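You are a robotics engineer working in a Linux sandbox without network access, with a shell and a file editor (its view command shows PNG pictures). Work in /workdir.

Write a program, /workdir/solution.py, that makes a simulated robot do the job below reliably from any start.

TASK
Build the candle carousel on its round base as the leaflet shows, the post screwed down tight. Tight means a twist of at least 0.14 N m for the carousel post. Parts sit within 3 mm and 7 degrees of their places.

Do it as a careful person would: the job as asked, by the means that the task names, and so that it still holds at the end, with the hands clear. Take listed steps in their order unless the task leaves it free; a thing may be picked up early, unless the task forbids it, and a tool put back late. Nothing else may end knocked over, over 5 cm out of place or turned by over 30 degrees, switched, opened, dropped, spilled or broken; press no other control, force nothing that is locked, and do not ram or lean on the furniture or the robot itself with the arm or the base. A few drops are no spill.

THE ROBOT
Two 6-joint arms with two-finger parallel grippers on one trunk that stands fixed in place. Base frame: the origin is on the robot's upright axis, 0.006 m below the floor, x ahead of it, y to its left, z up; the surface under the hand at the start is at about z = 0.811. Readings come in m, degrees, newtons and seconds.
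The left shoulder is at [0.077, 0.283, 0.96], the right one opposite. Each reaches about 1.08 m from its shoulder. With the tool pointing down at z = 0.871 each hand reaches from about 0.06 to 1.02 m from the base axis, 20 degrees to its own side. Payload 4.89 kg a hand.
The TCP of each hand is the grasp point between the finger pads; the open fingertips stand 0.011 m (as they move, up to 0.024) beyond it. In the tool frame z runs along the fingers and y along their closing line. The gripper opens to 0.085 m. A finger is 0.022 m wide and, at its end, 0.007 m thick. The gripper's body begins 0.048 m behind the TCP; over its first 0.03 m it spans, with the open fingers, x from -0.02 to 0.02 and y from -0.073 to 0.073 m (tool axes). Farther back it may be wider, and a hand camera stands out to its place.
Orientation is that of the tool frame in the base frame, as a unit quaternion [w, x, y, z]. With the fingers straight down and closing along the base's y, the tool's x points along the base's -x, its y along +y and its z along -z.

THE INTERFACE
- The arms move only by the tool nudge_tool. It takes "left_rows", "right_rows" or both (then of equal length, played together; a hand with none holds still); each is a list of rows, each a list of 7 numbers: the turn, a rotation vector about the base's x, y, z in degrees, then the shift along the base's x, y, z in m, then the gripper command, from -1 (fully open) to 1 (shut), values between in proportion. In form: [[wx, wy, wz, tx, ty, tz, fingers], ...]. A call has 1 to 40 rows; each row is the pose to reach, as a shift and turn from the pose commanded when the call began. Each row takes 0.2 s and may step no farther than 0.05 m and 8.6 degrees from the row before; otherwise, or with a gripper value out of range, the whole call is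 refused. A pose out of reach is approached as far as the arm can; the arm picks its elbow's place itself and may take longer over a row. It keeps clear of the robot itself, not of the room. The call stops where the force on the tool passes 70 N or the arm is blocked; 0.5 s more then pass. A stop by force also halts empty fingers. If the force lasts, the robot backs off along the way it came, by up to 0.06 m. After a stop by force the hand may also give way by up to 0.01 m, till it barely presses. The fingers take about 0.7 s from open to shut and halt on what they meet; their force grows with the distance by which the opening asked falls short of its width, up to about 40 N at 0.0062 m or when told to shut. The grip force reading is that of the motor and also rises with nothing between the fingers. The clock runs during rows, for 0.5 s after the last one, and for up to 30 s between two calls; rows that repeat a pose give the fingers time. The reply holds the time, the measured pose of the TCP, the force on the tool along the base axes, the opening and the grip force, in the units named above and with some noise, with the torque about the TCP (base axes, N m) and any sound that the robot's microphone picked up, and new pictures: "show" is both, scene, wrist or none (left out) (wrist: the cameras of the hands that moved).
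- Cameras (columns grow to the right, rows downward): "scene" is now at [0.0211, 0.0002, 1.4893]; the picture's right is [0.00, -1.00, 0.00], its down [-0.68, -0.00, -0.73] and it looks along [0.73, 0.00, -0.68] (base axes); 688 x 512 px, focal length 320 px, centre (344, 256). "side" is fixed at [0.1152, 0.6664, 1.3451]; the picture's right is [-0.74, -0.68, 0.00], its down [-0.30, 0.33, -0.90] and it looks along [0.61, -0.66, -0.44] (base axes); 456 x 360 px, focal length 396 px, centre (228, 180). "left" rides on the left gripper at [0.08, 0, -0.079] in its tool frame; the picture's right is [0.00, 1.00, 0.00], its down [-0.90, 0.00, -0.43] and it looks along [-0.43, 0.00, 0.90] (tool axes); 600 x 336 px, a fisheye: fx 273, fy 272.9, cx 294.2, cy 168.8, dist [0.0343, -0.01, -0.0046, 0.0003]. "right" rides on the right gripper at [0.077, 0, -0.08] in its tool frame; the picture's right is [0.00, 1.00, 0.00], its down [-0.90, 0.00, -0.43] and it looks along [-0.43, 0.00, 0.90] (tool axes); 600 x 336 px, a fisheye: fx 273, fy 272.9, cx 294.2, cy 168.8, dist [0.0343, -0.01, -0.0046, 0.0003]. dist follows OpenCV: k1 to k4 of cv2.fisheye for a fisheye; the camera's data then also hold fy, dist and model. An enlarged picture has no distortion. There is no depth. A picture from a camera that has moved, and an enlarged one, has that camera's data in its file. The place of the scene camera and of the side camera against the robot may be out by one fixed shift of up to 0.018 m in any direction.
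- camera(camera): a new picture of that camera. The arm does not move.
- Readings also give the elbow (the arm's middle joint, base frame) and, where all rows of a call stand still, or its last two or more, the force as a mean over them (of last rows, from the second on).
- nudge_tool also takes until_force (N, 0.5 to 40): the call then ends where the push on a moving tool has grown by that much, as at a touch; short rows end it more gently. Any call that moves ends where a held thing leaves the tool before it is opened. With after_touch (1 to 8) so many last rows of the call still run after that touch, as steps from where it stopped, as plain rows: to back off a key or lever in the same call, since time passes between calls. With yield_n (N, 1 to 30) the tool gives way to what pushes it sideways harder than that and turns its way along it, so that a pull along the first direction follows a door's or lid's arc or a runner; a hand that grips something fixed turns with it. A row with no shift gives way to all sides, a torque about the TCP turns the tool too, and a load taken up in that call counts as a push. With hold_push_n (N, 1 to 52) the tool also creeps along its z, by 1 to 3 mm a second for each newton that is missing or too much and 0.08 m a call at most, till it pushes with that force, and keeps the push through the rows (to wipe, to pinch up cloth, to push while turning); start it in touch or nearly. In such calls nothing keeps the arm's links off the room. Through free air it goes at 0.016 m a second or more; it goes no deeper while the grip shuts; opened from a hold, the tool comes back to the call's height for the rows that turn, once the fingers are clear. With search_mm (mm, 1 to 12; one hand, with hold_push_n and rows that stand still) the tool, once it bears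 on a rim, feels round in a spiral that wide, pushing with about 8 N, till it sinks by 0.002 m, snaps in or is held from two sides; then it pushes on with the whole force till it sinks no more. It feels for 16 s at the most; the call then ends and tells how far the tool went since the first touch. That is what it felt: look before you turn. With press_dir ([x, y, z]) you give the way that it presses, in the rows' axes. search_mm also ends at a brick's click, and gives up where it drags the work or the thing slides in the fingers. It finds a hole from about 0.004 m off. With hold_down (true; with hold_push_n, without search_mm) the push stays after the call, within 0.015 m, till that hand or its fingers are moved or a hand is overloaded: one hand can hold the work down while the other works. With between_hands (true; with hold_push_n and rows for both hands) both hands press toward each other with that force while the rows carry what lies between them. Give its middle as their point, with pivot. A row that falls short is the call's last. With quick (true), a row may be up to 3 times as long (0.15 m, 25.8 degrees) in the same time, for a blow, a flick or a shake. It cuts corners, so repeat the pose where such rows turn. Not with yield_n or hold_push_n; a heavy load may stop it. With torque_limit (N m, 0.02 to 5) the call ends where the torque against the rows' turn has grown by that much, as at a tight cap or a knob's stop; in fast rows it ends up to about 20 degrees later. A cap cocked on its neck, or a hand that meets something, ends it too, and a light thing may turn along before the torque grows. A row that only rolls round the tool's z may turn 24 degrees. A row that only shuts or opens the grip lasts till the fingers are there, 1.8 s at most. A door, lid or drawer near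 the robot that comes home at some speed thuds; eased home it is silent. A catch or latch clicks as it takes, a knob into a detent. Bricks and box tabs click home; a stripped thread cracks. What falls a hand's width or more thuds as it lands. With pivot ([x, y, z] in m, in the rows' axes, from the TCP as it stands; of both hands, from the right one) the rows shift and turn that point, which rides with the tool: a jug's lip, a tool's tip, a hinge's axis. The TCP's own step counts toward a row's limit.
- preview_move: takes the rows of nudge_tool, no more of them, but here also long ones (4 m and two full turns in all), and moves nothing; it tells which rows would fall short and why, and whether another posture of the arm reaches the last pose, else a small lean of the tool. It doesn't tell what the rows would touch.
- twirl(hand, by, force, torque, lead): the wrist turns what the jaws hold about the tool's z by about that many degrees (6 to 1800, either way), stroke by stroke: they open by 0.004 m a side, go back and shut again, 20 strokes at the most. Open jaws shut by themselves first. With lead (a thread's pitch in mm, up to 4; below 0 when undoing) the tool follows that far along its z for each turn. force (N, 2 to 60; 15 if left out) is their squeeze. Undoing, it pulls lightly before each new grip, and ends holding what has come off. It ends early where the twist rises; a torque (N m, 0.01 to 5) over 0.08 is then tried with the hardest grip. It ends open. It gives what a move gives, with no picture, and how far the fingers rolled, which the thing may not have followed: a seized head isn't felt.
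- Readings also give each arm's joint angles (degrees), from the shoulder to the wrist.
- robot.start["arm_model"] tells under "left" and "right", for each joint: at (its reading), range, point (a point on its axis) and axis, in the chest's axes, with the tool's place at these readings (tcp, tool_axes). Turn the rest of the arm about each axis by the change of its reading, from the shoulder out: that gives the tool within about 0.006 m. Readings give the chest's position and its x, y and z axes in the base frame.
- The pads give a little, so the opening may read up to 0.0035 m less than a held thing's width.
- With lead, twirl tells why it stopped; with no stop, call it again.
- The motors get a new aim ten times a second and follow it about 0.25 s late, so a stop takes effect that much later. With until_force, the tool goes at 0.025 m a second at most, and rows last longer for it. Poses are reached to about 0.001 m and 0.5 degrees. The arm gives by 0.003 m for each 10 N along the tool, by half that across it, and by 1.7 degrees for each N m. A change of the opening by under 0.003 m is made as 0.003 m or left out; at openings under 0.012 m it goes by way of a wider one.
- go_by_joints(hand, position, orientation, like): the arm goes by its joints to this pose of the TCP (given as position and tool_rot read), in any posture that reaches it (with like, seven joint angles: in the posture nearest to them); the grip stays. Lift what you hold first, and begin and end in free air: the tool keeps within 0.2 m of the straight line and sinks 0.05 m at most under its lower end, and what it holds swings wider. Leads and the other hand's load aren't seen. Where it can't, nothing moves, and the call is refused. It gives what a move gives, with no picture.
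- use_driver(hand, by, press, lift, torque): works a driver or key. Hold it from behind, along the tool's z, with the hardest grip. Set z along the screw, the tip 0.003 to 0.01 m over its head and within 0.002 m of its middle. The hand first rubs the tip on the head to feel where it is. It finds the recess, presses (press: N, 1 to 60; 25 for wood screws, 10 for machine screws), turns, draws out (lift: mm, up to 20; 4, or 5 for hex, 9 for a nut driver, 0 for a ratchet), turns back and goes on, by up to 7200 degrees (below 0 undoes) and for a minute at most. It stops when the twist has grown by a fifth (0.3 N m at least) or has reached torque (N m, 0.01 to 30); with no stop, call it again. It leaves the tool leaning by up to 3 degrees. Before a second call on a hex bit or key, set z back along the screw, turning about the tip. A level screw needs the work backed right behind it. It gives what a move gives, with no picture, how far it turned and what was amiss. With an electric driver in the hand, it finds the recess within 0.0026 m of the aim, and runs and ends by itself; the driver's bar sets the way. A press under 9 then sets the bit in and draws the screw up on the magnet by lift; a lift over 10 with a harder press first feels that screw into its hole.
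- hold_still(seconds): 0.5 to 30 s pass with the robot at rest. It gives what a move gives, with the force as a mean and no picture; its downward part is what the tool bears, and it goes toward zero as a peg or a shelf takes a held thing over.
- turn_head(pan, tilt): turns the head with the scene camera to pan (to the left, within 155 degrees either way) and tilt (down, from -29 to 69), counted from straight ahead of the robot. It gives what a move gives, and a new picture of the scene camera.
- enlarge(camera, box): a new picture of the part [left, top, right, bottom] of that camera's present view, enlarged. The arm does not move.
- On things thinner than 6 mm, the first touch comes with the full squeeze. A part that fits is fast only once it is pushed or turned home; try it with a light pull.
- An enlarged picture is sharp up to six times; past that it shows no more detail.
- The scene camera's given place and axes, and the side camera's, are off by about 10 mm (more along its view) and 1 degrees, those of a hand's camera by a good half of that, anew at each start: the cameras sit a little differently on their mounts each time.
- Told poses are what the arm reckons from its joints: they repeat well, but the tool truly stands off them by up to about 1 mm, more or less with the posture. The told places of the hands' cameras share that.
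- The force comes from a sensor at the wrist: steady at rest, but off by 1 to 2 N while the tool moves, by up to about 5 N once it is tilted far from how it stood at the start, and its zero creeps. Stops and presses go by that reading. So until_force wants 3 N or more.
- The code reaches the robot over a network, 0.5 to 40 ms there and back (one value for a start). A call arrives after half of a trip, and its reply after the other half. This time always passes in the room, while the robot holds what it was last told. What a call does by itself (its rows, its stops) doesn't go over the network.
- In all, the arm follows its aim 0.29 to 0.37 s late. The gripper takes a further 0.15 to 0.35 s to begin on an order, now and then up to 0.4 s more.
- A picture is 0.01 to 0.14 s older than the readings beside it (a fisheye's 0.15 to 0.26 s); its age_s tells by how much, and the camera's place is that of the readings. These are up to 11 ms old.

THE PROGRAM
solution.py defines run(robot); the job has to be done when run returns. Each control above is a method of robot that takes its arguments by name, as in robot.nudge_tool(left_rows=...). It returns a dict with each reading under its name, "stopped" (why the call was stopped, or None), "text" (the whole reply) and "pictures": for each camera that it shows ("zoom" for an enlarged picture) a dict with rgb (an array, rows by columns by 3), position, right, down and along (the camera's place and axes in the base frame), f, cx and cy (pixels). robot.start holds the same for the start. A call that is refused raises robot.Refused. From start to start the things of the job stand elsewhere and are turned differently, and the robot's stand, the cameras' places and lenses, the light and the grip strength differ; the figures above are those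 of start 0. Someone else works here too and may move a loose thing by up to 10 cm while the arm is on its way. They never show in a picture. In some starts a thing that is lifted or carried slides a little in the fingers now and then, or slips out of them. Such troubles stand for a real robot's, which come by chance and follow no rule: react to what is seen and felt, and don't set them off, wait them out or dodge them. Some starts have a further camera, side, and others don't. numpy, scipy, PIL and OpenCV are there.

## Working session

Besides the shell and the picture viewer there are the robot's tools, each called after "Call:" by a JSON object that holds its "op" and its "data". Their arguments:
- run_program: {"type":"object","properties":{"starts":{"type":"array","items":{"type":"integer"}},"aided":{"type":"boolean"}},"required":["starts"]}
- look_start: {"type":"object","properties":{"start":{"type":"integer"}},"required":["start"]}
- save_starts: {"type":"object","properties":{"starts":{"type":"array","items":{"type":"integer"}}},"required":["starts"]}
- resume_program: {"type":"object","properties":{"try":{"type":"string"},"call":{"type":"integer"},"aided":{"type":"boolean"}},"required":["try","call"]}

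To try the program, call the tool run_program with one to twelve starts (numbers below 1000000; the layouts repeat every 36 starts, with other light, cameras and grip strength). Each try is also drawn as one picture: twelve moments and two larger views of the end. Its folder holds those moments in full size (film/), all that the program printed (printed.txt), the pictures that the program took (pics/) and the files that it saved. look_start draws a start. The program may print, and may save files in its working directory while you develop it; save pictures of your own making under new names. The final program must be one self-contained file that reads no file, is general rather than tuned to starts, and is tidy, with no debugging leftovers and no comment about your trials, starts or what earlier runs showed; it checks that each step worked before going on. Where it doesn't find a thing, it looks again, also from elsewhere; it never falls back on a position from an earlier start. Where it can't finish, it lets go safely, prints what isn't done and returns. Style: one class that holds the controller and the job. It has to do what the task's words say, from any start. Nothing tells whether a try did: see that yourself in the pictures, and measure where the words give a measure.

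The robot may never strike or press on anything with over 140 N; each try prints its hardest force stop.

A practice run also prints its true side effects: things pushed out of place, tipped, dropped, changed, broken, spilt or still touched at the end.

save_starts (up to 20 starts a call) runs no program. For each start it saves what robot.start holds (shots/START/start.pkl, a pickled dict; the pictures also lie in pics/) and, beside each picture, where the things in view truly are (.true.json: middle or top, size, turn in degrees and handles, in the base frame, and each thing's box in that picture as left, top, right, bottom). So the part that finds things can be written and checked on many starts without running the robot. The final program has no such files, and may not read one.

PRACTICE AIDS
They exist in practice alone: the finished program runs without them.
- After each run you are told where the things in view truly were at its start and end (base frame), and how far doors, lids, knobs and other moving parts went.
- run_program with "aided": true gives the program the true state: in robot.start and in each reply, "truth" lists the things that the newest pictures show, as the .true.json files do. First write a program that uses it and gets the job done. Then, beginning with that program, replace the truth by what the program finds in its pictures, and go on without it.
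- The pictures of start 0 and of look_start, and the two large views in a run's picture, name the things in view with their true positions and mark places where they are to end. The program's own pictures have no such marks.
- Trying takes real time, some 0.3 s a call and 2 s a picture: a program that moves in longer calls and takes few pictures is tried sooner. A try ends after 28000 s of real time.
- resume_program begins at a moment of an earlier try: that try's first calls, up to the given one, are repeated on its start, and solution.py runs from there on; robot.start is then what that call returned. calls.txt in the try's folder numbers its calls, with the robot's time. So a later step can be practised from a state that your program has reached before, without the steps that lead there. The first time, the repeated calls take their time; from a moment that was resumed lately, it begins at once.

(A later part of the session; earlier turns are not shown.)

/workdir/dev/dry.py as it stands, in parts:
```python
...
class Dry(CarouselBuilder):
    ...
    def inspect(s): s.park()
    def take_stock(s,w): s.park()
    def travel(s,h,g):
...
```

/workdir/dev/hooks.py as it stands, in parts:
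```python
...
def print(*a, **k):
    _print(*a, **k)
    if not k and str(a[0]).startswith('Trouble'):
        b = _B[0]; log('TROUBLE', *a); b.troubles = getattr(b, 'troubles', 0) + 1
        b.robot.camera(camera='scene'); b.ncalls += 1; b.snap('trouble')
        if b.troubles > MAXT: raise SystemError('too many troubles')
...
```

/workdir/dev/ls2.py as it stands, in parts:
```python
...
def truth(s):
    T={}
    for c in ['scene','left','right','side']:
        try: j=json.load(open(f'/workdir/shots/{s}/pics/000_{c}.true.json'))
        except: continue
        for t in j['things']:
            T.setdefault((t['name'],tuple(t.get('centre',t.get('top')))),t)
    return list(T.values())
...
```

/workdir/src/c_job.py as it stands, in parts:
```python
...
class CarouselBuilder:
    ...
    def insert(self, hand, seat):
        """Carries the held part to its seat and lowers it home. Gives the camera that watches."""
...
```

```bash
cd /workdir && sed -n 1,520p src/c_job.py
```

```text
# ----------------------------------------------------------------------------------------------------- the job

def grips_round(width, floor, ways, spare=13):
    """Grips on a round place, in millimetres and degrees: its width, the height that the fingertips stay above,
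    and the ways, best first, as (lean of the tool against the axis, depth of the axis within the pads)."""
    grips = []
    for lean, depth in ways:
        height = floor + depth * np.cos(lean * DEG) + 11 * abs(np.sin(lean * DEG))
        pose = rise(height * MM) @ tool_frame(0, lean * DEG) @ rise(depth * MM - fingertip(width * MM))
        grips.append(Record(pose=pose, width=width * MM, opening=(width + spare) * MM))
    return grips


def slim_side_grips(width, floor):
    """Grips across a slim part near its top; and near its foot, by which it can only be taken somewhere better."""
    ways = [(-65, 2.2), (-55, 0.3), (55, 0.3), (65, 2.2), (-75, 3.8), (-86, 5.5), (86, 5.5)]
    return grips_round(width, floor, ways, spare=9) + grips_round(width, 6, [(-115, 2.2), (115, 2.2)], spare=9)


def assembly_step(carrier, seats, entry, grips, side_grips=()):
    """What carries a part, its seats on that, and how far above a seat it first meets it, in millimetres.
    The side grips are for a part that has fallen over."""
    return Record(carrier=carrier, seats=[frame(np.multiply(seat, MM)) for seat in seats], entry=entry * MM,
                  grips=[*grips, *side_grips], handiest=[*grips[:1], *side_grips[:1]])


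ROD_GRIPS = grips_round(6, 152, [(0, 18), (20, 14)], spare=24)
FOOT_GRIPS = grips_round(27.8, 4, [(40, 11), (47, 11)])
CUP_FORKS = grips_round(23.3, 2.5, [(15, 9), (28, 8)])
STOUT_SIDE_WAYS = [(-55, 5), (-45, 4), (55, 5), (-68, 6), (66, 6), (-82, 7), (-100, 7), (100, 7), (-125, 6), (125, 6),
                   (140, 7)]
LEAFLET = {
    'post': assembly_step('base', on_axis(27), 7, ROD_GRIPS, grips_round(27.8, 2, STOUT_SIDE_WAYS, spare=9)),
    'platform': assembly_step('base', on_axis(54), 155, grips_round(18, 7.5, [(38, 11), (45, 11), (-45, 11)])),
    'tree': assembly_step('platform', PEGS, 10,
                          grips_round(26.8, 5, [(18, 9), (30, 9), (5, 11), (45, 9), (-40, 9), (-20, 9)]),
                          grips_round(26.8, 5, STOUT_SIDE_WAYS, spare=9)),
    'sleeve': assembly_step('base', on_axis(76), 133, grips_round(16.9, 74, [(10, 14), (25, 12), (40, 10)]),
                            slim_side_grips(16.9, 60)),
    'candle': assembly_step('base', CUPS, 16.5, grips_round(15.8, 46, [(15, 12), (28, 11), (0, 12), (42, 9)]),
                            slim_side_grips(15.8, 46)),
    'fan wheel': assembly_step('base', on_axis(193), 16, grips_round(17.8, 23.2, [(0, 7), (15, 6), (30, 4)], spare=20)),
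}

# How things may rest when they are not upright on the table: (tilt in degrees, height of the origin in millimetres).
LYING = {'tree': [(102, 17.5), (89, 13.4), (75, 10.5)], 'candle': [(90, 7.9)], 'sleeve': [(90, 8.45)],
         'post': [(90, 13.9), (94, 15.7)], 'platform': [(15, 13), (32, 26), (5, 24)], 'fan wheel': [(8, 10), (20, 26)]}
FURNITURE = ('leaflet', 'record player', 'phone')
SEARCH_STEP = {'base': 4, 'fan wheel': 3, 'platform': 3.5, 'tree': 2, 'candle': 2, 'sleeve': 2, 'post': 2}
TABLE_HEIGHT, TABLE_NEAR, TABLE_FAR = 0.81, np.array([0.40, -0.62]), np.array([1.04, 0.72])
LOOKOUTS = (('scene', 0.0), ('left', 0.12), ('left', 0.42), ('right', -0.12), ('right', -0.42))
AROUND = np.arange(0, 360, 15) * DEG
STAND_OFF = 0.08
SHORT_ENTRY = 0.012  # below this, touch alone cannot tell a seated part from one that rests on its peg
LIKELY, SURE, CERTAIN = 0.42, 0.56, 0.64  # shares of a thing's outline that a picture bears out
THREAD_PITCH_MM, THREAD_TURNS = 1.0, 3
STROKE, MOST_STROKES, TWIST_ENOUGH, TWIST_LIMIT = 60 * DEG, 24, 0.15, 0.32
MOST_SETBACKS_IN_A_ROW, MOST_SETBACKS = 7, 25


class Trouble(Exception):
    """A step did not work out."""


class CarouselBuilder:
    def __init__(self, robot):
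        self.robot, self.readings, self.lenses = robot, robot.start, robot.start['pictures']
        self.mount = {hand: inverse(self.tool(hand)) @ told_pose(self.lenses[hand]) for hand in HANDS}
        self.correction = {camera: np.eye(4) for camera in (*HANDS, 'scene')}
        self.opening = dict.fromkeys(HANDS, FULL_OPENING)
        self.load = dict.fromkeys(HANDS)
        self.engaged = set()
        self.done = 0
        self.table, self.post_sunk = TABLE_HEIGHT, 0.0
        self.furniture, self.loose, self.built = [], [], []
        self.plain_spots, self.tried = [], []

    # ------------------------------------------------------------------------------------------ what is known

    def tool(self, hand):
        w, x, y, z = self.readings[f'{hand}_tool_rot']
        return frame(self.readings[f'{hand}_position'], Rotation.from_quat([x, y, z, w]).as_rotvec())

    def width(self, hand):
        return float(np.clip(self.readings[f'{hand}_gripper_width'], 0, FULL_OPENING))

    def eye(self, camera, tool=None):
        if camera == 'scene':
            return told_pose(self.lenses[camera]) @ self.correction[camera]
        return (self.tool(camera) if tool is None else tool) @ self.mount[camera] @ self.correction[camera]

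    def arm(self, hand, tool=None):
        tool = self.tool(hand) if tool is None else tool
        return arm_bodies(posture(hand, tool), tool, self.width(hand))

    def parts(self, without=()):
        return [thing for thing in (*self.built, *self.loose) if thing not in without]

    def obstacles(self, without=(), more=()):
        return skin_of([*self.furniture, *self.parts(without), *more])

    def screens(self, without):
        holders = [thing for thing in self.furniture if thing.kind == 'holder']
        return [*self.parts(without), *holders, *self.arm('left'), *self.arm('right')]

    def piece(self, kind):
        return next(thing for thing in self.built if thing.kind == kind)

    def fixed_to(self, kind):
        """The base with its post, or the platform with its trees."""
        return [thing for thing in self.built if thing.kind in (kind, 'post' if kind == 'base' else 'tree')]

    def free_seats(self, kind):
        return [seat for seat in LEAFLET[kind].seats if not any(thing.seat is seat for thing in self.built[1:])]

    def missing(self, kind):
        return len(LEAFLET[kind].seats) - sum(thing.kind == kind for thing in self.parts())

    def count_in(self, part, seat):
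        """Makes a measured part a piece of the carousel if it sits on the seat. True if it does."""
        carrier = self.piece(LEAFLET[part.kind].carrier)
        off = inverse(carrier.pose @ seat) @ part.pose
        if length(off[:2, 3]) > 3 * MM or abs(off[2, 3]) > 2.5 * MM or length(off[:2, 2]) > 6 * DEG:
            return False
        part.carrier, part.seat, part.turn = carrier, seat, bearing(off[:3, 0])
        self.loose = others(self.loose, part)
        self.built.append(part)
        return True

    def follow(self, measured):
        """Brings the other pieces of the carousel along with one that was just measured."""
        if measured.kind != 'base':
            seat = measured.carrier.pose @ measured.seat
            self.built[0].pose = frame(measured.pose[:3, 3] - seat[:3, 3]) @ self.built[0].pose
            measured.turn = bearing((inverse(seat) @ measured.pose)[:3, 0])
        for thing in self.built[1:]:
            if thing is not measured:
                sunk = self.post_sunk * (thing.kind == 'post')
                thing.pose = thing.carrier.pose @ thing.seat @ frame(-sunk * UP, thing.turn * UP)

    # ------------------------------------------------------------------------------------------------- moving

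    def call(self, control, **arguments):
        try:
            reply = getattr(self.robot, control)(**arguments)
        except self.robot.Refused as refusal:
            raise Trouble(f'{control} was refused: {refusal}') from refusal
        if 'left_position' in reply:
            self.readings = reply
            for hand, load in self.load.items():
                if load:
                    load.pose = self.tool(hand) @ load.in_hand
        return reply

    def play(self, hand, poses, **guard):
        """Takes the tool through the poses, one to a row. False if it was stopped on the way."""
        while poses:
            start, fingers = self.tool(hand), 1 - 2 * self.opening[hand] / FULL_OPENING
            rows = (np.r_[turn_of(pose @ inverse(start)) / DEG, (pose - start)[:3, 3], fingers] for pose in poses[:40])
            rows = [row.tolist() for row in itertools.takewhile(lambda row: length(row[:3]) < 125, rows)]
            if self.call('nudge_tool', **{f'{hand}_rows': rows}, **guard)['stopped']:
                return False
            poses = poses[len(rows):]
        return True

    def move(self, hand, *goals, step=0.04, turn_step=6.5 * DEG, rest=0, **guard):
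        """Takes the tool through the goals in straight lines, and rests there for so many rows."""
        poses = []
        for start, goal in itertools.pairwise([self.tool(hand), *goals]):
            poses += [*between(hand, start, goal, step, turn_step), goal]
        return self.play(hand, poses[:-1] + poses[-1:] * rest, **guard)

    def settle(self, hand, goal, point):
        """Creeps onto the pose until the point, which rides with the tool, is where the pose has it."""
        for _ in range(4):
            if length(apply(self.tool(hand) @ inverse(goal), point) - point) < 0.25 * MM:
                return
            self.move(hand, goal, step=5 * MM, turn_step=2 * DEG, rest=1)

    def set_fingers(self, hand, opening):
        if opening != self.opening[hand]:
            self.opening[hand] = opening
            self.play(hand, [self.tool(hand)] * 2)

    def gaps(self, hand, tool, cloud, opening, load=None):
        """The room round fingers and load, round the gripper and round the arm at a pose; None if out of reach."""
        joints = posture(hand, tool)
        if joints is None:
            return None
        things = arm_bodies(joints, tool, opening) + ([moved(load, tool @ load.in_hand)] if load else [])
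        room = [min(gap_to(thing, cloud, 0.05), (thing.shape.skin @ thing.pose[2, :3]).min() + thing.pose[2, 3]
                    - self.table) for thing in things]
        return np.array([min(room[:1] + room[7:]), room[1] - 3 * MM, min(room[2:7]) - 12 * MM])

    def room(self, hand, tool, cloud):
        gaps = self.gaps(hand, tool, cloud, self.width(hand), self.load[hand])
        return -np.inf if gaps is None else gaps.min()

    def routes(self, hand, goal):
        """Ways to the goal, shortest first: straight, or up, across and down, also drawn back toward the shoulder."""
        def raised(tool, height, back):
            load = self.load[hand]
            lowest = skin_of(self.arm(hand, tool)[:2] + ([moved(load, tool @ load.in_hand)] if load else []))[:, 2].min()
            inward = heading(bearing(shoulder_of(hand) - tool[:3, 3]))
            return frame(max(self.table + height - lowest, 0) * UP + back * inward) @ tool

        start = self.tool(hand)
        ways = [[goal]] if length((goal - start)[:2, 3]) < 0.05 else []
        for height, *backs in itertools.product((0.05, 0.1, 0.14, 0.19, 0.25, 0.31), *[(0, 0.07, 0.16)] * 2):
            stops = [start, raised(start, height, backs[0]), raised(goal, height, backs[1]), goal]
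            ways.append([b for a, b in itertools.pairwise(stops) if np.abs(b - a).max() > 1e-6] or [goal])
        return sorted(ways, key=lambda way: sum(length((b - a)[:3, 3]) for a, b in itertools.pairwise([start, *way])))

    def best_route(self, hand, goal):
        """The shortest way with ample room, or else the roomiest; and its room."""
        start, cloud = self.tool(hand), self.obstacles([self.load[hand]], self.arm(OTHER[hand]))
        ample = min(0.028, self.room(hand, start, cloud), self.room(hand, goal, cloud)) - 3 * MM
        best, best_room = None, -np.inf
        for way in self.routes(hand, goal):
            poses = [pose for leg in itertools.pairwise([start, *way]) for pose in between(hand, *leg, 0.02, 8 * DEG)]
            least = np.inf
            for pose in poses[2::3] + poses[1::3] + poses[::3]:
                least = min(least, self.room(hand, pose, cloud))
                if least <= best_room + MM:
                    break
            else:
                best, best_room = way, least
            if best_room > max(ample, 2 * MM):
                break
        return best, best_room

    def travel(self, hand, goal):
        if np.abs(goal - self.tool(hand)).max() < 0.004:
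            return
        way, room = self.best_route(hand, goal)
        if room < 12 * MM and self.make_room(hand, [*(way or ()), goal]):
            way, room = self.best_route(hand, goal)
        if room < 0:
            raise Trouble(f'the {hand} hand has no free way')
        if not self.move(hand, *way, rest=2) or length((goal - self.tool(hand))[:3, 3]) > 5 * MM:
            raise Trouble(f'the {hand} hand did not arrive: {self.readings["stopped"]}')

    def make_room(self, hand, tools):
        """Parks the other arm if it is idle and near this one at any of the poses. True if it did."""
        other = OTHER[hand]
        cloud = skin_of(self.arm(other))
        if other in self.engaged or self.is_parked(other) or min(self.room(hand, t, cloud) for t in tools) > 0.03:
            return False
        way, room = self.best_route(other, self.parking(other))
        return room > 0 and self.move(other, *way)

    @staticmethod
    def parking(hand):
        return frame((0.40, 0.45 * SIDE[hand], 1.2)) @ tool_frame(np.pi, 0)

    def is_parked(self, hand):
        return length((self.tool(hand) - self.parking(hand))[:3, 3]) < 0.01

    def park(self):
        for hand in HANDS:
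            if not self.is_parked(hand):
                self.travel(hand, self.parking(hand))

    # ------------------------------------------------------------------------------------------------ looking

    def pixels(self, camera, points):
        lens, local = self.lenses[camera], apply(inverse(self.eye(camera)), points)
        angle = np.arctan2(np.hypot(local[:, 0], local[:, 1]), local[:, 2])
        radius = angle * (1 + lens['dist'][0] * angle ** 2) if camera in HANDS else np.tan(np.minimum(angle, 1.5))
        return lens['f'] * radius[:, None] * unit(local[:, :2]) + (lens['cx'], lens['cy'])

    def look(self, camera, points, margin):
        """An enlarged view that takes in the points and a margin round them."""
        around = margin * np.vstack([np.eye(3), -np.eye(3)]) @ self.eye(camera)[:3, :3].T
        pixels = self.pixels(camera, (np.reshape(points, (-1, 1, 3)) + around).reshape(-1, 3))
        size = np.array(self.lenses[camera]['rgb'].shape[1::-1])
        low, high = np.clip([pixels.min(0), pixels.max(0)], 0, size)
        half = np.maximum((high - low) / 2, 42)
        middle = np.clip((low + high) / 2, half, size - half)
        box = [int(round(edge)) for edge in (*(middle - half), *(middle + half))]
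        return make_view(self.call('enlarge', camera=camera, box=box)['pictures']['zoom'], self.correction[camera])

    def measure(self, views, things, *freedoms, screens=()):
        """Finds joined things near their guessed pose, within ever wider freedoms. Gives how well, or zero."""
        movers, screens = [*things, *views], [*screens, *self.screens(things)]
        guesses = poses = [mover.pose for mover in movers]
        best = 0.0
        for free in freedoms:
            for mover, guess in zip(movers, guesses):
                mover.pose = guess
            search(views, things, free, screens)
            share = fit(views, things, np.maximum(free / 2, freedom(1, 1, 0.7)), screens)
            quality = share * min(1.0, 0.6 + shows_colour(views, things[0], screens))
            if quality > max(best, LIKELY):
                best, poses = quality, [mover.pose for mover in movers]
            if best > CERTAIN:
                break
        for mover, pose in zip(movers, poses):
            mover.pose = pose
        return best

    def measure_loose(self, view, part, *freedoms):
        """Measures a loose part. A lying one is first tried at the slope it has, and a lying candle both ways round."""
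        poses, results = [part.pose], []
        if tilt_of(part) > 60 * DEG:
            freedoms = [freedoms[0] * (1, 1, 1, 1, 0.2, 1), *freedoms[1:]]
            poses += [displaced(part, (0, 0, 0), (np.pi, 0, 0))] * (part.kind == 'candle')
        for pose in poses:
            part.pose = pose
            quality = self.measure([view], [part], *freedoms, screens=holder_of(part))
            results.append(Record(pose=part.pose, quality=quality, support=support(view, part, self.screens([part]))))
        best = max(results, key=lambda result: (result.quality > 0, result.support))
        part.pose = best.pose
        return best.quality

    def viewpoint(self, hand, target, azimuth, lean, distance):
        tool = tool_frame(azimuth, lean)
        return frame(target - apply(self.eye(hand, tool), distance * UP)) @ tool

    def face(self, hand, target, azimuth, lean, distance):
        """Takes a hand's camera to the free viewpoint that is most like the one asked for (angles in degrees)."""
        cloud = self.obstacles()
        for more, farther, aside in sorted(lattice(steps(40, 10), (0, 0.05, 0.1), steps(120, 20)),
                                           key=lambda change: np.abs(change) @ (1, 150, 0.4)):
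            tool = self.viewpoint(hand, target, (azimuth + aside) * DEG, (lean + more) * DEG, distance + farther)
            if self.room(hand, tool, cloud) > 0.035:
                return self.travel(hand, tool)
        raise Trouble(f'the {hand} camera has no place to look from')

    def lookouts(self, first):
        """The cameras with their views of the table, one place after another for as long as asked."""
        (near, right), (far, left) = TABLE_NEAR, TABLE_FAR
        for camera, y in itertools.islice(itertools.cycle(LOOKOUTS), first, first + len(LOOKOUTS)):
            if camera in HANDS:
                spot = np.array([(near + far) / 2, y, self.table])
                self.set_fingers(camera, FULL_OPENING)
                self.face(camera, spot, 180, -10, 0.48)
                yield camera, [self.look(camera, spot, 0.3)]
            else:
                self.park()
                yield camera, [self.look(camera, lattice((near, far), half, (self.table, self.table + 0.05)), 0.0)
                               for half in ((right, y), (y, left))]

    def guesses(self, views, kind, attitudes):
        """Likely poses of a thing on the table, best first, without those that known things account for."""
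        step, far = SEARCH_STEP.get(kind, 8) * MM, TABLE_FAR + SHAPES[kind].middle[:2]
        spots = lattice(*(np.arange(a - 0.08, b + 0.08, step) for a, b in zip(TABLE_NEAR, far)), [self.table])
        for base in self.built[:1]:
            spots[np.linalg.norm(spots - base.pose[:3, 3], axis=1) < 0.08, 2] += CUPS[0, 2] * MM
        offered, eye = [], views[0].pose[:3, 3]
        for guess in detect(views, kind, attitudes, spots, step):
            known = [*offered, *self.parts(), *(thing for thing in self.furniture if thing.kind != 'holder')]
            alike = [thing for thing in self.parts() if thing.kind == kind]
            places = apply(guess.pose, np.vstack(list(guess.shape.paint.values())))
            if (in_sight(places, eye, known) & in_sight(places + 0.1 * unit(places - eye), eye, alike)).mean() > 0.55:
                offered.append(moved(guess, guess.pose))
                yield guess

    def find(self, camera, views, kind, count):
        """Yields things of a kind, standing or lying, each confirmed in a closer picture; so many are expected.
        Doubtful ones come last, and after a vain try only from the hands' cameras."""
        shape = SHAPES[kind]
        turn_step = 1.5 * SEARCH_STEP[kind] * MM / shape.high[0] if shape.any_turn else 12 * MM / shape.high[2]
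        turns = np.arange(0, 2 * np.pi, turn_step)
        standing = [rise(RACK_FLOOR * (kind in RACKED)) @ spin(turn) for turn in turns if turn <= 2 * shape.any_turn * DEG]
        lying = [spin(turn) @ frame(height * MM * UP, (0, tilt * DEG, 0))
                 for tilt, height in LYING.get(kind, ()) for turn in turns]
        upright = [freedom(8, 1, 0, min(shape.any_turn, 10)),
                   freedom(45, 45, 0, 10) if kind == 'base' else freedom(10, 5, 13 * (kind == 'tree'))]
        fallen = [freedom(8, 2, 9, shape.any_turn), freedom(14, 12, 14, shape.any_turn)]
        doubtful = []
        for attitudes, freedoms in ((standing, upright), (lying, fallen)):
            for guess in itertools.islice(self.guesses(views, kind, attitudes), count + 2):
                guess.view = self.look(camera, skin_of([guess]), 0.02)
                guess.score = self.measure_loose(guess.view, guess, *freedoms)
                if guess.score > SURE:
                    yield guess
                elif guess.score and (camera in HANDS or not self.tried):
                    doubtful.append(guess)
        yield from sorted(doubtful, key=lambda guess: -guess.score)

    def is_new(self, thing):
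        """Whether a thing just found is neither in a known part's place nor in line with one of its own kind."""
        ray = unit(middle_of(thing) - thing.view.pose[:3, 3])
        offsets = [(middle_of(part) - middle_of(thing), part.kind == thing.kind) for part in self.parts()]
        return all(length(np.cross(offset, ray) if alike else offset) > 0.012 for offset, alike in offsets)

    def find_seated(self, camera, kind):
        """Counts in the parts of a kind that turn out to sit in their places."""
        for seat in self.free_seats(kind):
            part = body(kind, self.piece(LEAFLET[kind].carrier).pose @ seat)
            view = self.look(camera, skin_of([part]), 0.02)
            if self.measure([view], [part], freedom(2, 0, 2, part.shape.any_turn)) > SURE:
                self.count_in(part, seat)

    def find_carousel(self, camera):
        """Measures the base again, which may have been pushed some way. False if the camera does not show it."""
        base, group, poses = self.built[0], self.fixed_to('base'), [thing.pose for thing in self.built]
        if not self.measure([self.look(camera, skin_of([base]), 0.02)], group, freedom(10, 2, 0, 10)) > SURE:
            view = self.look(camera, skin_of([base]), 0.12)
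            search([view], group, freedom(120, 0, 0, 45), self.screens(self.built))
            self.follow(base)
            if not self.measure([self.look(camera, skin_of([base]), 0.02)], group, freedom(10, 2, 0, 10)):
                for thing, pose in zip(self.built, poses):
                    thing.pose = pose
                return False
        self.follow(base)
        return True

    def find_base(self, camera, views):
        """True if the camera shows the base. When first found, it tells the height of the table."""
        if self.built:
            return self.find_carousel(camera)
        for base in self.find(camera, views, 'base', 1):
            self.built, self.table = [base], base.pose[2, 3]
            return True
        return False

    def find_again(self, hand, part):
        """Measures a loose part from close by. If it rests on something, the earlier view helps to place it."""
        view = self.look(hand, skin_of([part]), 0.025)
        turn, tipsy = min(part.shape.any_turn, 8), part.kind == 'tree' or tilt_of(part) > 4 * DEG
        if self.measure_loose(view, part, freedom(7, 2, 5 * tipsy, turn), freedom(16, 7, 12, 2 * turn)) > SURE:
            return True
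        guess = part.pose
        search([view, part.view], [part], freedom(30, 25, 30, 2 * turn), self.screens([part]))
        if self.measure([view], [part], freedom(3, 2, 3, turn)):
            return True
        part.pose = guess
        return False

    def take_stock(self, wanted, first_lookout=0):
        """Finds what stands on the table, looking from further places until the wanted kinds are all there."""
        self.loose = [part for part in self.loose if part.kind not in wanted]
        located = False
        for camera, views in self.lookouts(first_lookout):
            located = located or self.find_base(camera, views)
            if located and len(wanted) == 1:
                self.find_seated(camera, *wanted)
            for kind in ('fan wheel', 'platform', 'candle', 'tree', 'post', 'sleeve'):
                count = max(self.missing(kind), 0)
                for part in itertools.islice(filter(self.is_new, self.find(camera, views, kind, count)), count):
                    self.loose.append(part)
                    self.furniture += holder_of(part)
            if located and all(self.missing(kind) <= 0 for kind in wanted):
                return
        if not located:
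            raise Trouble('the base is not to be found')

    def survey(self, wanted):
        """Starts afresh: finds the large things, the parts, and the plain spots of the table between the parts."""
        self.furniture, self.loose = [], []
        view = self.look('scene', lattice(*zip(TABLE_NEAR, TABLE_FAR), (self.table, self.table + 0.2)), 0.1)
        self.find_base('scene', [view])
        for kind in FURNITURE:
            best = self.guesses([view], kind, [spin(turn) for turn in steps(30 * DEG, 3 * DEG)])
            for thing in (thing for thing in itertools.islice(best, 1) if thing.score > 0.25):
                search([view], [thing], freedom(14, 0, 0, 4), ())
                self.furniture.append(thing)
        self.take_stock(wanted)
        places = [middle_of(part) * (1, 1, 0) + self.table * UP for part in self.parts()]
        spots = np.vstack([np.linspace(places[0], place, 30) for place in places])
        self.plain_spots = spots[np.abs(sample(edge_field(view, 4), project(view, spots)[0])).max(1) < 0.25]

    def sight_base(self, camera, doubt):
        """The base as one view alone shows it, with the view."""
        base = self.built[0]
        view = self.look(camera, skin_of([base]), doubt * MM)
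        if not self.measure([view], [base], freedom(doubt, doubt / 2, 0, 8), freedom(2 * doubt, doubt, 0, 45)):
            raise Trouble(f'the {camera} camera does not show the base')
        fit([view], [base], freedom(20, 20, 5, 5), self.screens([base]))
        return view

    def calibrate(self, hand):
        """Finds how the hand's camera truly sits, from four views of the base."""
        base, side = self.built[0], SIDE[hand]
        cameras, sightings, residual = [], [], 0.0
        for (aside, lean), doubt in zip(((0, 0), (65, 22), (-60, 0), (0, 32)), (50, 25, 15, 15)):
            self.face(hand, middle_of(base), 180 - side * aside, lean, 0.28)
            view = self.sight_base(hand, doubt)
            cameras.append(view.pose @ inverse(self.correction[hand]))
            sightings.append(cameras[-1] @ inverse(view.pose) @ base.pose)
            self.correction[hand], base.pose, residual = hand_eye(cameras, sightings)
        if residual > 1.6 * MM:
            self.correction[hand] = np.eye(4)
            raise Trouble(f'the views of the {hand} camera disagree')

    def get_bearings(self):
        """Finds everything roughly, calibrates the cameras, and finds everything again."""
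        for hand in HANDS:
            if not self.built and self.tool(hand)[2, 3] < 1.16:
                self.move(hand, frame((-0.03, 0, 1.18 - self.tool(hand)[2, 3])) @ self.tool(hand))
        self.park()
        self.built = []
        self.survey(())
        base = self.built[0]
        view = self.sight_base('scene', 20)
        base_to_camera = inverse(base.pose) @ view.pose
        self.calibrate('right')
        self.calibrate('left')
        self.correction['scene'] = inverse(told_pose(self.lenses['scene'])) @ base.pose @ base_to_camera
        self.table = base.pose[2, 3]
        self.park()
        self.survey(LEAFLET)

    def watch(self, hand, target, work):
        """Takes an idle hand's camera to where it sees the target while the other hand is at the work poses."""
        arms = [thing for tool in work for thing in self.arm(OTHER[hand], tool)]
        cloud, middle = self.obstacles(more=arms), apply(self.built[0].pose, 0.11 * UP)
        spots = target + lattice(*[(-0.012, 0.012)] * 2, (0.002, 0.02))
        own_ray = unit(self.eye(OTHER[hand], work[0])[:3, 3] - target)

        def merit(tool):
            eye = self.eye(hand, tool)
            if angle_between(eye[:3, 2], unit(middle - eye[:3, 3])) > 8 * DEG or self.room(hand, tool, cloud) < 0.03:
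                return -np.inf
            ray = eye[:3, 3] - target
            effort = length((tool - self.tool(hand))[:3, 3])
            return (2 * in_sight(spots, eye[:3, 3], [*arms[:7], *self.built]).mean() - 2 * length(ray)
                    + min(length(np.cross(unit(ray), own_ray)), 0.8) - 0.3 * (effort > 0) - 0.3 * effort)
```

```bash
cd /workdir && sed -n 520,902p src/c_job.py
```

```text
                    + min(length(np.cross(unit(ray), own_ray)), 0.8) - 0.3 * (effort > 0) - 0.3 * effort)

        tools = [self.viewpoint(hand, middle, *place) for place in lattice(AROUND, (20 * DEG, 38 * DEG), (0.34, 0.42))]
        for tool in sorted([self.tool(hand), *tools], key=merit, reverse=True)[:6]:
            if merit(tool) > -np.inf and self.best_route(hand, tool)[1] > 0.01:
                self.set_fingers(hand, FULL_OPENING)
                self.travel(hand, tool)
                return hand
        self.travel(hand, self.parking(hand))
        return 'scene'

    # ----------------------------------------------------------------------------------------------- gripping

    def awkwardness(self, hand, place, grip, cloud, headroom=0.0):
        """How cramped a grip is, where the hand must also back off and rise by the headroom; infinite if it can't.
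        Poses that were tried in vain count as awkward too."""
        tool = place @ grip.pose
        poses, gaps = (tool, tool @ rise(-STAND_OFF), rise(headroom) @ tool), np.full(3, np.inf)
        joints = [posture(hand, pose) for pose in poses]
        if not all(joints):
            return np.inf
        for pose in poses[:2]:
            gaps = np.minimum(gaps, self.gaps(hand, pose, cloud, grip.opening))
            if gaps.min() < MM:
                return np.inf
        cramp = (np.maximum(1 - gaps / (0.006, 0.018, 0.035), 0) ** 2).sum()
        repeats = sum(length((tool - old)[:3, 3]) < 0.02 and np.abs(tool - old).max() < 0.35 for old in self.tried)
        return 3 * cramp + max(each.strain for each in joints) + 0.1 * abs(joints[0].roll) + repeats

    def best_turn(self, hand, place, grip, cloud, headroom, turns=AROUND):
        """The least awkward turn of a grip round the place's axis: its awkwardness, and the turned grip."""
        grips = [moved(grip, spin(turn + bearing(place[2, :3])) @ grip.pose) for turn in turns]
        costs = [self.awkwardness(hand, place, each, cloud, headroom) for each in grips]
        return min(costs), grips[int(np.argmin(costs))]

    def approach(self, hand, thing, grip):
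        """Brings the open fingers round a thing, after a last look at it from close by."""
        self.tried.append(thing.pose @ grip.pose)
        self.make_room(hand, [thing.pose @ grip.pose])
        self.set_fingers(hand, grip.opening)
        self.travel(hand, thing.pose @ grip.pose @ rise(-STAND_OFF))
        if not (self.find_carousel(hand) if thing in self.built else self.find_again(hand, thing)):
            raise Trouble(f'the {thing.kind} is not where it was')
        goal = thing.pose @ grip.pose
        change = inverse(self.tool(hand)) @ goal @ rise(-STAND_OFF)
        if length(change[:3, 3]) > 0.045 or length(turn_of(change)) > 50 * DEG:
            raise Trouble(f'the {thing.kind} has been moved')
        self.engaged.add(hand)
        self.move(hand, goal @ rise(-STAND_OFF))
        if self.move(hand, goal @ rise(-6 * MM), step=5 * MM, until_force=5):
            if self.move(hand, goal, step=1.5 * MM, until_force=5):
                return
        if length((goal - self.tool(hand))[:3, 3]) > 4 * MM:
            raise Trouble(f'the fingers met something on their way round the {thing.kind}')
        self.move(hand, rise(1.5 * MM) @ self.tool(hand))

    def clasp(self, hand, grip):
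        self.set_fingers(hand, 0.0)
        if not max(grip.width - 5 * MM, 1.5 * MM) < self.width(hand) < grip.width + 2.5 * MM:
            raise Trouble(f'the {hand} hand did not get its grip')

    def release(self, hand, opening):
        self.load[hand] = None
        self.set_fingers(hand, opening)
        self.move(hand, self.tool(hand) @ rise(-STAND_OFF), step=0.012, rest=2)
        self.engaged.discard(hand)

    def pick_up(self, hand, part, grip):
        self.approach(hand, part, grip)
        self.clasp(hand, grip)
        part.in_hand, part.grip, self.load[hand] = inverse(self.tool(hand)) @ part.pose, grip, part
        part.attitude = frame(-np.r_[middle_of(part)[:2], skin_of([part])[:, 2].min()]) @ part.pose
        self.move(hand, rise(0.045) @ self.tool(hand), step=8 * MM)
        self.check_load(hand)

    def check_load(self, hand):
        part = self.load[hand]
        if self.width(hand) < 1.5 * MM:
            self.load[hand] = None
            self.loose.remove(part)
            raise Trouble(f'the {part.kind} slipped out of the fingers')

    def over(self, hand, place, height):
        """The tool pose that has the held part in line with a place, so high above it."""
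        part = self.load[hand]
        upright = frame(apply(place, height * UP), swing(part.pose[:3, 2], place[:3, 2]))
        return upright @ frame(-part.pose[:3, 3]) @ self.tool(hand)

    def resting_poses(self, hand):
        """Tool poses, best first, that leave the held part on a free spot where it is easy to take again:
        upright, or else lying as it was taken."""
        part = self.load[hand]
        held, cloud = moved(part.grip, inverse(part.in_hand)), self.obstacles([part])
        spots, options = [], []
        for spot in sorted(self.plain_spots, key=lambda spot: -gap_to(moved(part, frame(spot)), cloud, 0.1)):
            if all(length(spot - other) > 0.05 for other in spots):
                spots.append(spot)
        for spot, turn, attitude in itertools.product(spots[:7], AROUND[::2], (np.eye(4), part.attitude)):
            resting = moved(part, frame(spot + 2 * MM * UP) @ spin(turn) @ attitude)
            gap, cost = gap_to(resting, cloud, 0.05), self.awkwardness(hand, resting.pose, held, cloud, 0.04)
            if gap > 0.01 and cost < np.inf:
                retaking = [self.best_turn(hand, resting.pose, grip, cloud, 0.05, AROUND[::6])[0]
                            for grip in LEAFLET[part.kind].handiest]
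                options.append((cost + min(*retaking, 10) + 2 * tilt_of(resting) - 40 * gap, resting.pose @ held.pose))
        return [tool for _, tool in sorted(options, key=lambda option: option[0])[:8]]

    def set_down(self, hand):
        """Lowers the held part onto a free spot of the table, or else onto what is under it, and lets go."""
        part = self.load[hand]
        for tool in self.resting_poses(hand):
            if self.best_route(hand, rise(0.03) @ tool)[1] > 0:
                self.travel(hand, rise(0.03) @ tool)
                break
        self.move(hand, rise(self.table - part.pose[2, 3] - 0.02) @ self.tool(hand), step=1.5 * MM, until_force=4)
        self.release(hand, part.grip.opening)

    def let_go(self):
        for hand in sorted(self.engaged):
            if self.load[hand] and self.width(hand) > 1.5 * MM:
                self.set_down(hand)
            else:
                self.release(hand, min(max(self.opening[hand], self.width(hand) + 0.013), FULL_OPENING))

    # ------------------------------------------------------------------------------------------------ building

    def plan(self, kind):
        """Chooses the part, seat, hand and grip that are least awkward; lying parts and far seats come first.
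        A grip that cannot seat the part is the last choice: it serves to put the part down somewhere better."""
        step, cloud = LEAFLET[kind], self.obstacles()
        carrier = self.piece(step.carrier)
        seats = sorted(self.free_seats(kind), key=lambda at: -length((carrier.pose @ at)[:3, 3] - shoulder_of('left')))
        parts = sorted((thing for thing in self.loose if thing.kind == kind), key=tilt_of, reverse=True)
        best = Record(cost=np.inf)

        @functools.cache
        def seating(hand, rank, order):
            grip = step.grips[rank]
            cost = self.best_turn(hand, carrier.pose @ seats[order], grip, cloud, step.entry + 0.03)[0]
            return min(cost + 0.6 * order, 20 + 10 * grip.pose[2, 2])

        for part, (rank, grip), hand in itertools.product(parts, enumerate(step.grips), HANDS):
            cost = 0.15 * rank + 0.5 * length(middle_of(part) - shoulder_of(hand)) - 2 * tilt_of(part)
            if cost < best.cost:
                taking, turned_grip = self.best_turn(hand, part.pose, grip, cloud, 0.05)
                for order, seat in enumerate(seats):
                    if cost + taking + 0.6 * order < best.cost and cost + taking + seating(hand, rank, order) < best.cost:
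                        best = Record(cost=cost + taking + seating(hand, rank, order), part=part, seat=seat, hand=hand,
                                      grip=turned_grip)
        if best.cost == np.inf:
            raise Trouble(f'there is no {kind} that a hand can take')
        return best

    def compare(self, hand, observer, part, carrier):
        """Measures a part and its carrier from two sides; the carrier first brings the two cameras into line."""
        group = self.fixed_to(carrier.kind)
        own, other = self.look(hand, skin_of([part]), 0.045), self.look(observer, skin_of([part, *group]), 0.012)
        if not self.measure([other], group, freedom(5, 3, 0, 4), freedom(15, 3, 0, carrier.shape.any_turn)):
            self.find_carousel(observer)
            raise Trouble(f'the {carrier.kind} is not where it was')
        carrier_to_camera = inverse(carrier.pose) @ other.pose
        search([own], group, freedom(5, 4, 0), self.screens(group))
        other.pose, other.slack = carrier.pose @ carrier_to_camera, MM
        fit([own, other], group, freedom(2, 2, 1, 2), self.screens(group))
        self.follow(carrier)
        other.slack, turn = 0.2 * MM, min(part.shape.any_turn, 3)
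        if not self.measure([own, other], [part], freedom(5, 6, 2, turn), freedom(14, 12, 14, turn)):
            raise Trouble(f'the {part.kind} is not where it should be')
        if self.load[hand]:
            part.in_hand = inverse(self.tool(hand)) @ part.pose

    def line_up(self, hand, observer, carrier, seat, entry):
        """Brings the held part to just above where it meets its carrier, looking again after any larger correction."""
        part = self.load[hand]
        for _ in range(4):
            self.check_load(hand)
            self.compare(hand, observer, part, carrier)
            place = carrier.pose @ seat
            off = inverse(place) @ part.pose
            goal = self.over(hand, place, entry + 3 * MM)
            if length(off[:2, 3]) > 2 * MM:
                self.move(hand, self.over(hand, place, max(off[2, 3], entry + 8 * MM)), step=5 * MM, turn_step=3 * DEG)
            self.settle(hand, goal, apply(place, entry * UP))
            if length(off[:2, 3]) < MM and length(off[:2, 2]) < DEG and off[2, 3] < entry + 10 * MM:
                return

    def lower(self, hand, place, entry):
        """Lowers the held part by touch. Gives the height above its seat at which it came to bear."""
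        legs = [(entry - 4 * MM, 0.8 * MM, 4), (4 * MM, 3 * MM, 6), (-6 * MM, 0.8 * MM, 4)]
        for height, step, force in legs if entry > SHORT_ENTRY else legs[2:]:
            if not self.move(hand, self.over(hand, place, height), step=step, until_force=force):
                break
        self.check_load(hand)
        return (inverse(place) @ self.load[hand].pose)[2, 3]

    def feel_home(self, hand, place, entry, reach):
        """Lowers the held part, and while it catches at the entry tries again close by. True if it went home."""
        height = entry + 2 * MM
        for aside in [*np.zeros((2, 3)), *circle(reach, 0, 4)]:
            aim = place @ frame(aside)
            self.settle(hand, self.over(hand, aim, height + MM), apply(aim, entry * UP))
            height = self.lower(hand, aim, entry)
            if abs(height - entry) > 3.5 * MM:
                break
        return -3.5 * MM < height < 2 * MM

    def insert(self, hand, seat):
        """Carries the held part to its seat and lowers it home. Gives the camera that watches."""
        part = self.load[hand]
        step = LEAFLET[part.kind]
        carrier, hover = self.piece(step.carrier), step.entry + 0.02
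        place, held = carrier.pose @ seat, moved(part.grip, inverse(part.in_hand))
        cost, grip = self.best_turn(hand, place, held, self.obstacles([part]), hover)
        if cost == np.inf:
            raise Trouble(f'the {part.kind} cannot be seated as it is held')
        work = [place @ rise(hover) @ grip.pose, place @ grip.pose, place @ grip.pose @ rise(-STAND_OFF)]
        self.tried.append(work[1])
        self.make_room(hand, work)
        self.travel(hand, work[0])
        self.check_load(hand)
        observer = self.watch(OTHER[hand], apply(place, step.entry * UP), work)
        for reach in (0.6 * MM, 1.2 * MM, 0.6 * MM):
            self.line_up(hand, observer, carrier, seat, step.entry)
            if self.feel_home(hand, carrier.pose @ seat, step.entry, reach):
                if step.entry < SHORT_ENTRY:
                    self.compare(hand, observer, part, carrier)
                if (inverse(carrier.pose @ seat) @ part.pose)[2, 3] < 3 * MM:
                    return observer
            self.move(hand, self.over(hand, carrier.pose @ seat, step.entry + 8 * MM), step=5 * MM, rest=2)
        raise Trouble(f'the {part.kind} does not go home')

    def add(self, kind):
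        """Puts one more part of a kind in its place."""
        if not self.free_seats(kind):
            return
        plan = self.plan(kind)
        self.pick_up(plan.hand, plan.part, plan.grip)
        try:
            observer = self.insert(plan.hand, plan.seat)
        except Trouble:
            if not self.load[plan.hand]:
                raise
            observer = self.insert(plan.hand, plan.seat)
        self.release(plan.hand, plan.grip.opening)
        self.compare(plan.hand, observer, plan.part, self.piece(LEAFLET[kind].carrier))
        if not self.count_in(plan.part, plan.seat):
            raise Trouble(f'the {kind} does not sit in its place')

    def run_down(self):
        """Spins the post down its thread by the top of its rod."""
        post, cloud = self.piece('post'), self.obstacles()
        options = [(*self.best_turn(hand, post.pose, ROD_GRIPS[0], cloud, 0), hand) for hand in HANDS]
        _, grip, hand = min(options, key=lambda option: option[0] + length((self.tool(option[2]) - post.pose)[:2, 3]))
        self.make_room(hand, [post.pose @ spin(turn) @ grip.pose for turn in steps(120 * DEG, 30 * DEG)])
        self.approach(hand, post, grip)
        self.clasp(hand, grip)
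        self.move(hand, self.tool(hand) @ spin(80 * DEG), hold_push_n=4)
        left = 360 * THREAD_TURNS - 80 - STROKE / DEG
        while left > 30:
            reply = self.call('twirl', hand=hand, by=left, force=40, lead=THREAD_PITCH_MM)
            left = 0 if reply['stopped'] else left - max(reply['fingers rolled'], 60)
        self.release(hand, grip.opening)
        self.post_sunk = THREAD_TURNS * THREAD_PITCH_MM * MM
        self.follow(post.carrier)
        self.find_carousel(hand)

    def moment(self, hand, count=1):
        """The torque on the hand about the post's axis, as a mean of so many readings."""
        post = self.piece('post').pose
        lever = (self.tool(hand) - post)[:3, 3]
        replies = [self.readings, *(self.call('hold_still', seconds=0.5) for _ in range(count - 1))]
        return np.mean([reply[f'{hand}_torque'] + np.cross(lever, reply[f'{hand}_wrist_force'])
                        for reply in replies], 0) @ post[:3, 2]

    def plan_tightening(self):
        """A grip on the post's foot with room for a stroke, and a candle cup for the other hand to straddle."""
        base, post, cloud = self.built[0], self.piece('post'), self.obstacles()
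        sweep = [post.pose @ spin(share * STROKE) for share in (0, 0.5, 1)]
        options = []
        for hand, grip, turn in itertools.product(HANDS, FOOT_GRIPS, AROUND):
            grip = moved(grip, spin(turn) @ grip.pose)
            cost = max(self.awkwardness(hand, place, grip, cloud) for place in sweep)
            options.append(Record(cost=cost + SIDE[hand] * (sweep[1] @ grip.pose)[1, 2], hand=hand, grip=grip))
        holds = [moved(grip, frame(cup * MM) @ spin(bearing(cup) + turn) @ grip.pose)
                 for cup in CUPS for grip in CUP_FORKS for turn in steps(60 * DEG, 15 * DEG)]
        for option in sorted(options, key=lambda option: option.cost)[:8]:
            tools = [place @ option.grip.pose @ rise(-back) for place in sweep for back in (0, STAND_OFF)]
            cloud = self.obstacles(more=[thing for tool in tools for thing in self.arm(option.hand, tool)])
            costs = [self.awkwardness(OTHER[option.hand], base.pose, hold, cloud) for hold in holds]
            if option.cost + min(costs) < np.inf:
                return option.hand, option.grip, holds[int(np.argmin(costs))]
        raise Trouble('the hands have no room to tighten the post')

    def stroke(self, hand, grip):
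        """Winds back, grips the foot and turns it in small steps. Gives the twist after each step."""
        post = self.piece('post').pose
        tools = [post @ spin(turn) @ grip.pose for turn in np.linspace(STROKE, 0, 11)]
        self.move(hand, tools[-1], rest=2)
        idle_at_end = self.moment(hand, 2)
        self.play(hand, tools[::-1] + tools[:1] * 2)
        idle = np.linspace(self.moment(hand, 2), idle_at_end, len(tools))
        self.clasp(hand, grip)
        twists = []
        for tool, zero in zip(tools[1:], idle[1:]):
            self.move(hand, tool, turn_step=3 * DEG, rest=2)
            twists.append(self.moment(hand) - zero)
            if twists[-1] > TWIST_LIMIT:
                break
        self.set_fingers(hand, grip.opening)
        return np.array(twists)

    def tighten(self):
        """Turns the post by its thick foot, while the other hand's fingers stand loosely round a thin candle cup and
        keep the base from turning. It is tight after two strokes that end at the twist's limit; a stroke in which
        the fingers slip round the foot with enough twist counts half."""
        hand, grip, hold = self.plan_tightening()
        helper, firm_strokes = OTHER[hand], 0
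        self.approach(helper, self.built[0], hold)
        self.set_fingers(helper, hold.width + 2.5 * MM)
        self.approach(hand, self.piece('post'), grip)
        for _ in range(MOST_STROKES):
            twists = self.stroke(hand, grip)
            firm_strokes += 1 if twists.max() > TWIST_LIMIT else 0.5 * ((twists > TWIST_ENOUGH).sum() >= 3)
            if firm_strokes >= 2:
                self.release(hand, grip.opening)
                return self.release(helper, hold.opening)
        raise Trouble('the post does not come tight')

    def inspect(self):
        """Looks the carousel over with the hands clear of it. Pieces that no camera shows are taken off the list."""
        unseen = self.built[2:]
        for camera in ('scene', *HANDS):
            self.park()
            if unseen and camera in HANDS:
                self.face(camera, apply(self.built[0].pose, 0.11 * UP), 180 - 50 * SIDE[camera], 30, 0.36)
            if unseen and self.find_carousel(camera):
                view = self.look(camera, skin_of(self.built), 0.01)
                unseen = [part for part in unseen
                          if not self.measure([view], [part], freedom(2, 1, 3, part.shape.any_turn))]
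        self.park()
        if unseen:
            self.built = [thing for thing in self.built if thing not in unseen]
            self.done = min(index for index, task in enumerate(self.tasks()) if task.kinds == (unseen[0].kind,))
            raise Trouble(f'the {unseen[0].kind} is no longer in its place')

    def tasks(self):
        """The whole job in the leaflet's order, each task with the kinds of part to look for if it goes wrong."""
        def task(name, action, *kinds):
            return Record(name=name, do=functools.partial(action, *kinds), kinds=kinds)

        adding = [task(f'fit {kind} {number + 1} of {len(step.seats)}', self.add, kind)
                  for kind, step in LEAFLET.items() for number in range(len(step.seats))]
        return [task('find the parts', self.get_bearings), adding[0], task('screw the post down', self.run_down),
                task('tighten the post', self.tighten), *adding[1:], task('check the carousel', self.inspect)]

    def build(self):
        """Works through the tasks. After any trouble it lets go, looks at the table afresh and tries again."""
        tasks, setbacks, in_a_row = self.tasks(), 0, 0
        while self.done < len(tasks) and setbacks < MOST_SETBACKS and in_a_row < MOST_SETBACKS_IN_A_ROW:
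            try:
                if in_a_row and self.done:
                    self.let_go()
                    self.take_stock(tasks[self.done].kinds, in_a_row - 1)
                self.perform(tasks[self.done])
                in_a_row = 0
            except Trouble as trouble:
                print(f'Trouble: {trouble}.')
                setbacks, in_a_row = setbacks + 1, in_a_row + 1
        if self.done == len(tasks):
            return print('The carousel is built.')
        try:
            self.let_go()
            self.park()
        except Trouble as trouble:
            print(f'Trouble: {trouble}.')
        print('Not done:', '; '.join(task.name for task in tasks[self.done:]))

    def perform(self, task):
        task.do()
        self.done, self.tried = self.done + 1, []


def run(robot):
    CarouselBuilder(robot).build()
```

```bash
cd /workdir && nproc && sed -i 's/def take_stock(s,w): s.park()/def take_stock(s,w,*a): s.park()/' dev/dry.py && (timeout 570 python dev/dry.py - 2>&1 | tail -80)
```

```text
2
0 21s 
1 22s trL18:4.2
2 23s 
3 28s 
4 22s 
5 18s 
6 18s 
7 23s 
8 20s 
9 22s 
10 24s 
11 21s 
12 21s 
13 21s 
     Trouble: there is no tree that a hand can take. 
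     Not done: fit tree 3 of 3; fit sleeve 1 of 1; fit candle 1 o
14 17s 
     Trouble: there is no tree that a hand can take. 
     Not done: fit tree 3 of 3; fit sleeve 1 of 1; fit candle 1 o
15 21s trL30:3.5
16 18s caL55:4.1 SCENE
17 20s 
18 20s 
19 18s 
20 19s 
21 23s 
22 21s 
23 22s 
24 22s 
25 19s 
26 23s 
27 20s 
28 21s 
29 25s plR38:3.2 room3 room4
30 18s 
31 21s 
32 21s 
33 19s 
34 20s 
35 19s 
```

```bash
cd /workdir && cat dev/ls2.py | head -30; python - <<'E'
import sys
sys.path.insert(0,'dev')
from ls2 import truth
for n in (13,14):
    print(n)
    for t in truth(n): print('  ',t['name'],t['centre'],t.get('tilt'),t.get('yaw'))
E
ls runs | head -80
```

```text
import json,glob,pickle,numpy as np
def truth(s):
    T={}
    for c in ['scene','left','right','side']:
        try: j=json.load(open(f'/workdir/shots/{s}/pics/000_{c}.true.json'))
        except: continue
        for t in j['things']:
            T.setdefault((t['name'],tuple(t.get('centre',t.get('top')))),t)
    return list(T.values())
if __name__=='__main__':
  names=set()
  for s in range(36):
    T=truth(s)
    names|={t['name'] for t in T}
    def f(n):
        return ' '.join('(%.2f,%.2f%s)'%(t['centre'][0],t['centre'][1],(',T%d'%t['tilt']) if t.get('tilt') else '') for t in T if n in t['name'])
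    st=pickle.load(open(f'shots/{s}/start.pkl','rb'))
    c=[t for t in T if 'red candle' in t['name'] or 'candle' in t['name'] and 'leaflet' not in t['name']]
    c.sort(key=lambda t:t['centre'][1])
    print(s,len(st['pictures']),'B',f('carousel base'),'F',f('fan'),'Pl',f('platform'),'Po',f('post'),'S',f('sleeve'),'L',f('leaflet'),'T',f('tree'),'C',len(c),np.round(c[-1]['centre'][:2],2))
  print(names)
13
   carousel base [0.549, 0.157, 0.833] 0 -86.0
   carousel platform [0.567, -0.21, 0.823] 0 -110.0
   toy fir tree [0.534, 0.258, 0.832] 71 -10.0
   toy fir tree [0.605, 0.564, 0.843] 6 -123.0
   toy fir tree [0.575, 0.359, 0.844] 0 -166.0
   carousel sleeve [0.791, 0.275, 0.867] 0 -75.0
   carousel fan wheel [0.577, -0.039, 0.832] 0 101.0
   short red candle [0.739, 0.468, 0.856] 0 -75.0
   short red candle [0.752, 0.419, 0.856] 0 -75.0
   short red candle [0.765, 0.371, 0.856] 0 -75.0
   short red candle [0.778, 0.323, 0.856] 0 -75.0
   carousel post [0.762, 0.551, 0.905] 0 -100.0
   harbor songs record [0.559, 0.375, 0.813] 0 35.0
   slow waltzes record [0.512, 0.597, 0.813] 0 10.0
   tonearm needle [0.493, 0.76, 0.917] None None
   tonearm [0.636, 0.775, 0.924] None None
14
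   carousel base [0.603, 0.006, 0.82] 0 -78.0
   carousel platform [0.636, -0.336, 0.811] 0 112.0
   toy fir tree [0.77, 0.154, 0.811] 102 94.0
   toy fir tree [0.634, 0.27, 0.832] 0 -37.0
   toy fir tree [0.667, 0.237, 0.831] 10 129.0
   carousel sleeve [0.83, 0.139, 0.855] 0 -85.0
   carousel fan wheel [0.619, -0.187, 0.82] 0 -85.0
   short red candle [0.814, 0.339, 0.844] 0 -85.0
   short red candle [0.818, 0.289, 0.844] 0 -85.0
   short red candle [0.822, 0.239, 0.844] 0 -85.0
   short red candle [0.826, 0.189, 0.844] 0 -85.0
   carousel post [0.725, 0.418, 0.892] 0 -79.0
   slow waltzes record [0.59, 0.428, 0.801] 0 7.0
   harbor songs record [0.657, 0.238, 0.801] 0 46.0
   tonearm needle [0.537, 0.615, 0.904] None None
   candle carousel leaflet [0.833, -0.137, 0.932] 0 -83.0
003_start0
004_start0
005_start0
006_start0
007_start13
007_start14
007_start16
007_start19
007_start2
007_start3
007_start33
007_start6
008_start0
009_start0
010_start0
011_start0
012_start0
013_start0
013_start1
014_start0
014_start1
015_start1
016_start1
017_start1
018_start39
018_start49
018_start50
018_start52
018_start55
018_start62
019_start49
019_start50
019_start52
019_start55
020_start50
021_start38
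021_start42
021_start61
021_start66
021_start69
021_start75
021_start91
021_start98
022_start91
023_start40
023_start41
023_start43
023_start44
023_start45
023_start46
023_start47
023_start48
024_start15
024_start17
024_start18
024_start20
024_start21
024_start22
025_start22
026_start22
027_start22
028_start18
029_start22
030_start20
031_start15
032_start15
032_start23
032_start24
032_start26
032_start27
032_start28
032_start29
032_start31
```

```bash
cd /workdir && for r in 019_start49 019_start50 020_start50 019_start52 019_start55; do echo == $r; tail -5 runs/$r/printed.txt; done; cat dev/lg.sh; ls dev
```

```text
== 019_start49
Trouble: the tree is not where it was.
Trouble: the tree cannot be seated as it is held.
The carousel is built.
12 built; troubles 2
== 019_start50
Trouble: the tree cannot be seated as it is held.
Trouble: the tree cannot be seated as it is held.
Trouble: the tree cannot be seated as it is held.
ABORT
5 built; troubles 5
== 020_start50
Trouble: the tree cannot be seated as it is held.
Trouble: the tree slipped out of the fingers.
The carousel is built.
12 built; troubles 2
== 019_start52
The carousel is built.
12 built; troubles 0
== 019_start55
Trouble: the tree cannot be seated as it is held.
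Trouble: the tree cannot be seated as it is held.
Trouble: the tree is not where it was.
ABORT
5 built; troubles 5
#!/bin/bash
# condensed log
grep -v -E "route|fit o" /workdir/runs/$1/log.txt | cut -c1-${2:-170} | tr -s ' '
a.png
all.txt
b.png
b1.py
c.png
c1.py
cand.py
d2.py
drop.py
dry.py
dry2.py
e1.py
e2.py
e3.py
e4.py
e5.py
e6.py
e7.py
ed.py
f1.py
fix0.pkl
hooks.py
lg.sh
lib0.py
lib1.py
ls.py
ls2.py
m0.png
m1.png
m1.py
m2.png
m2.py
m3.py
mont.py
off.py
seg.sh
sh.py
src_v1
src_v2
src_v3
st.py
stock.py
t1.py
t2.py
t3.py
t4.py
t5.py
t6.py
v.py
v1.py
v2.py
v3.py
x.py
z.py
z2.py
```

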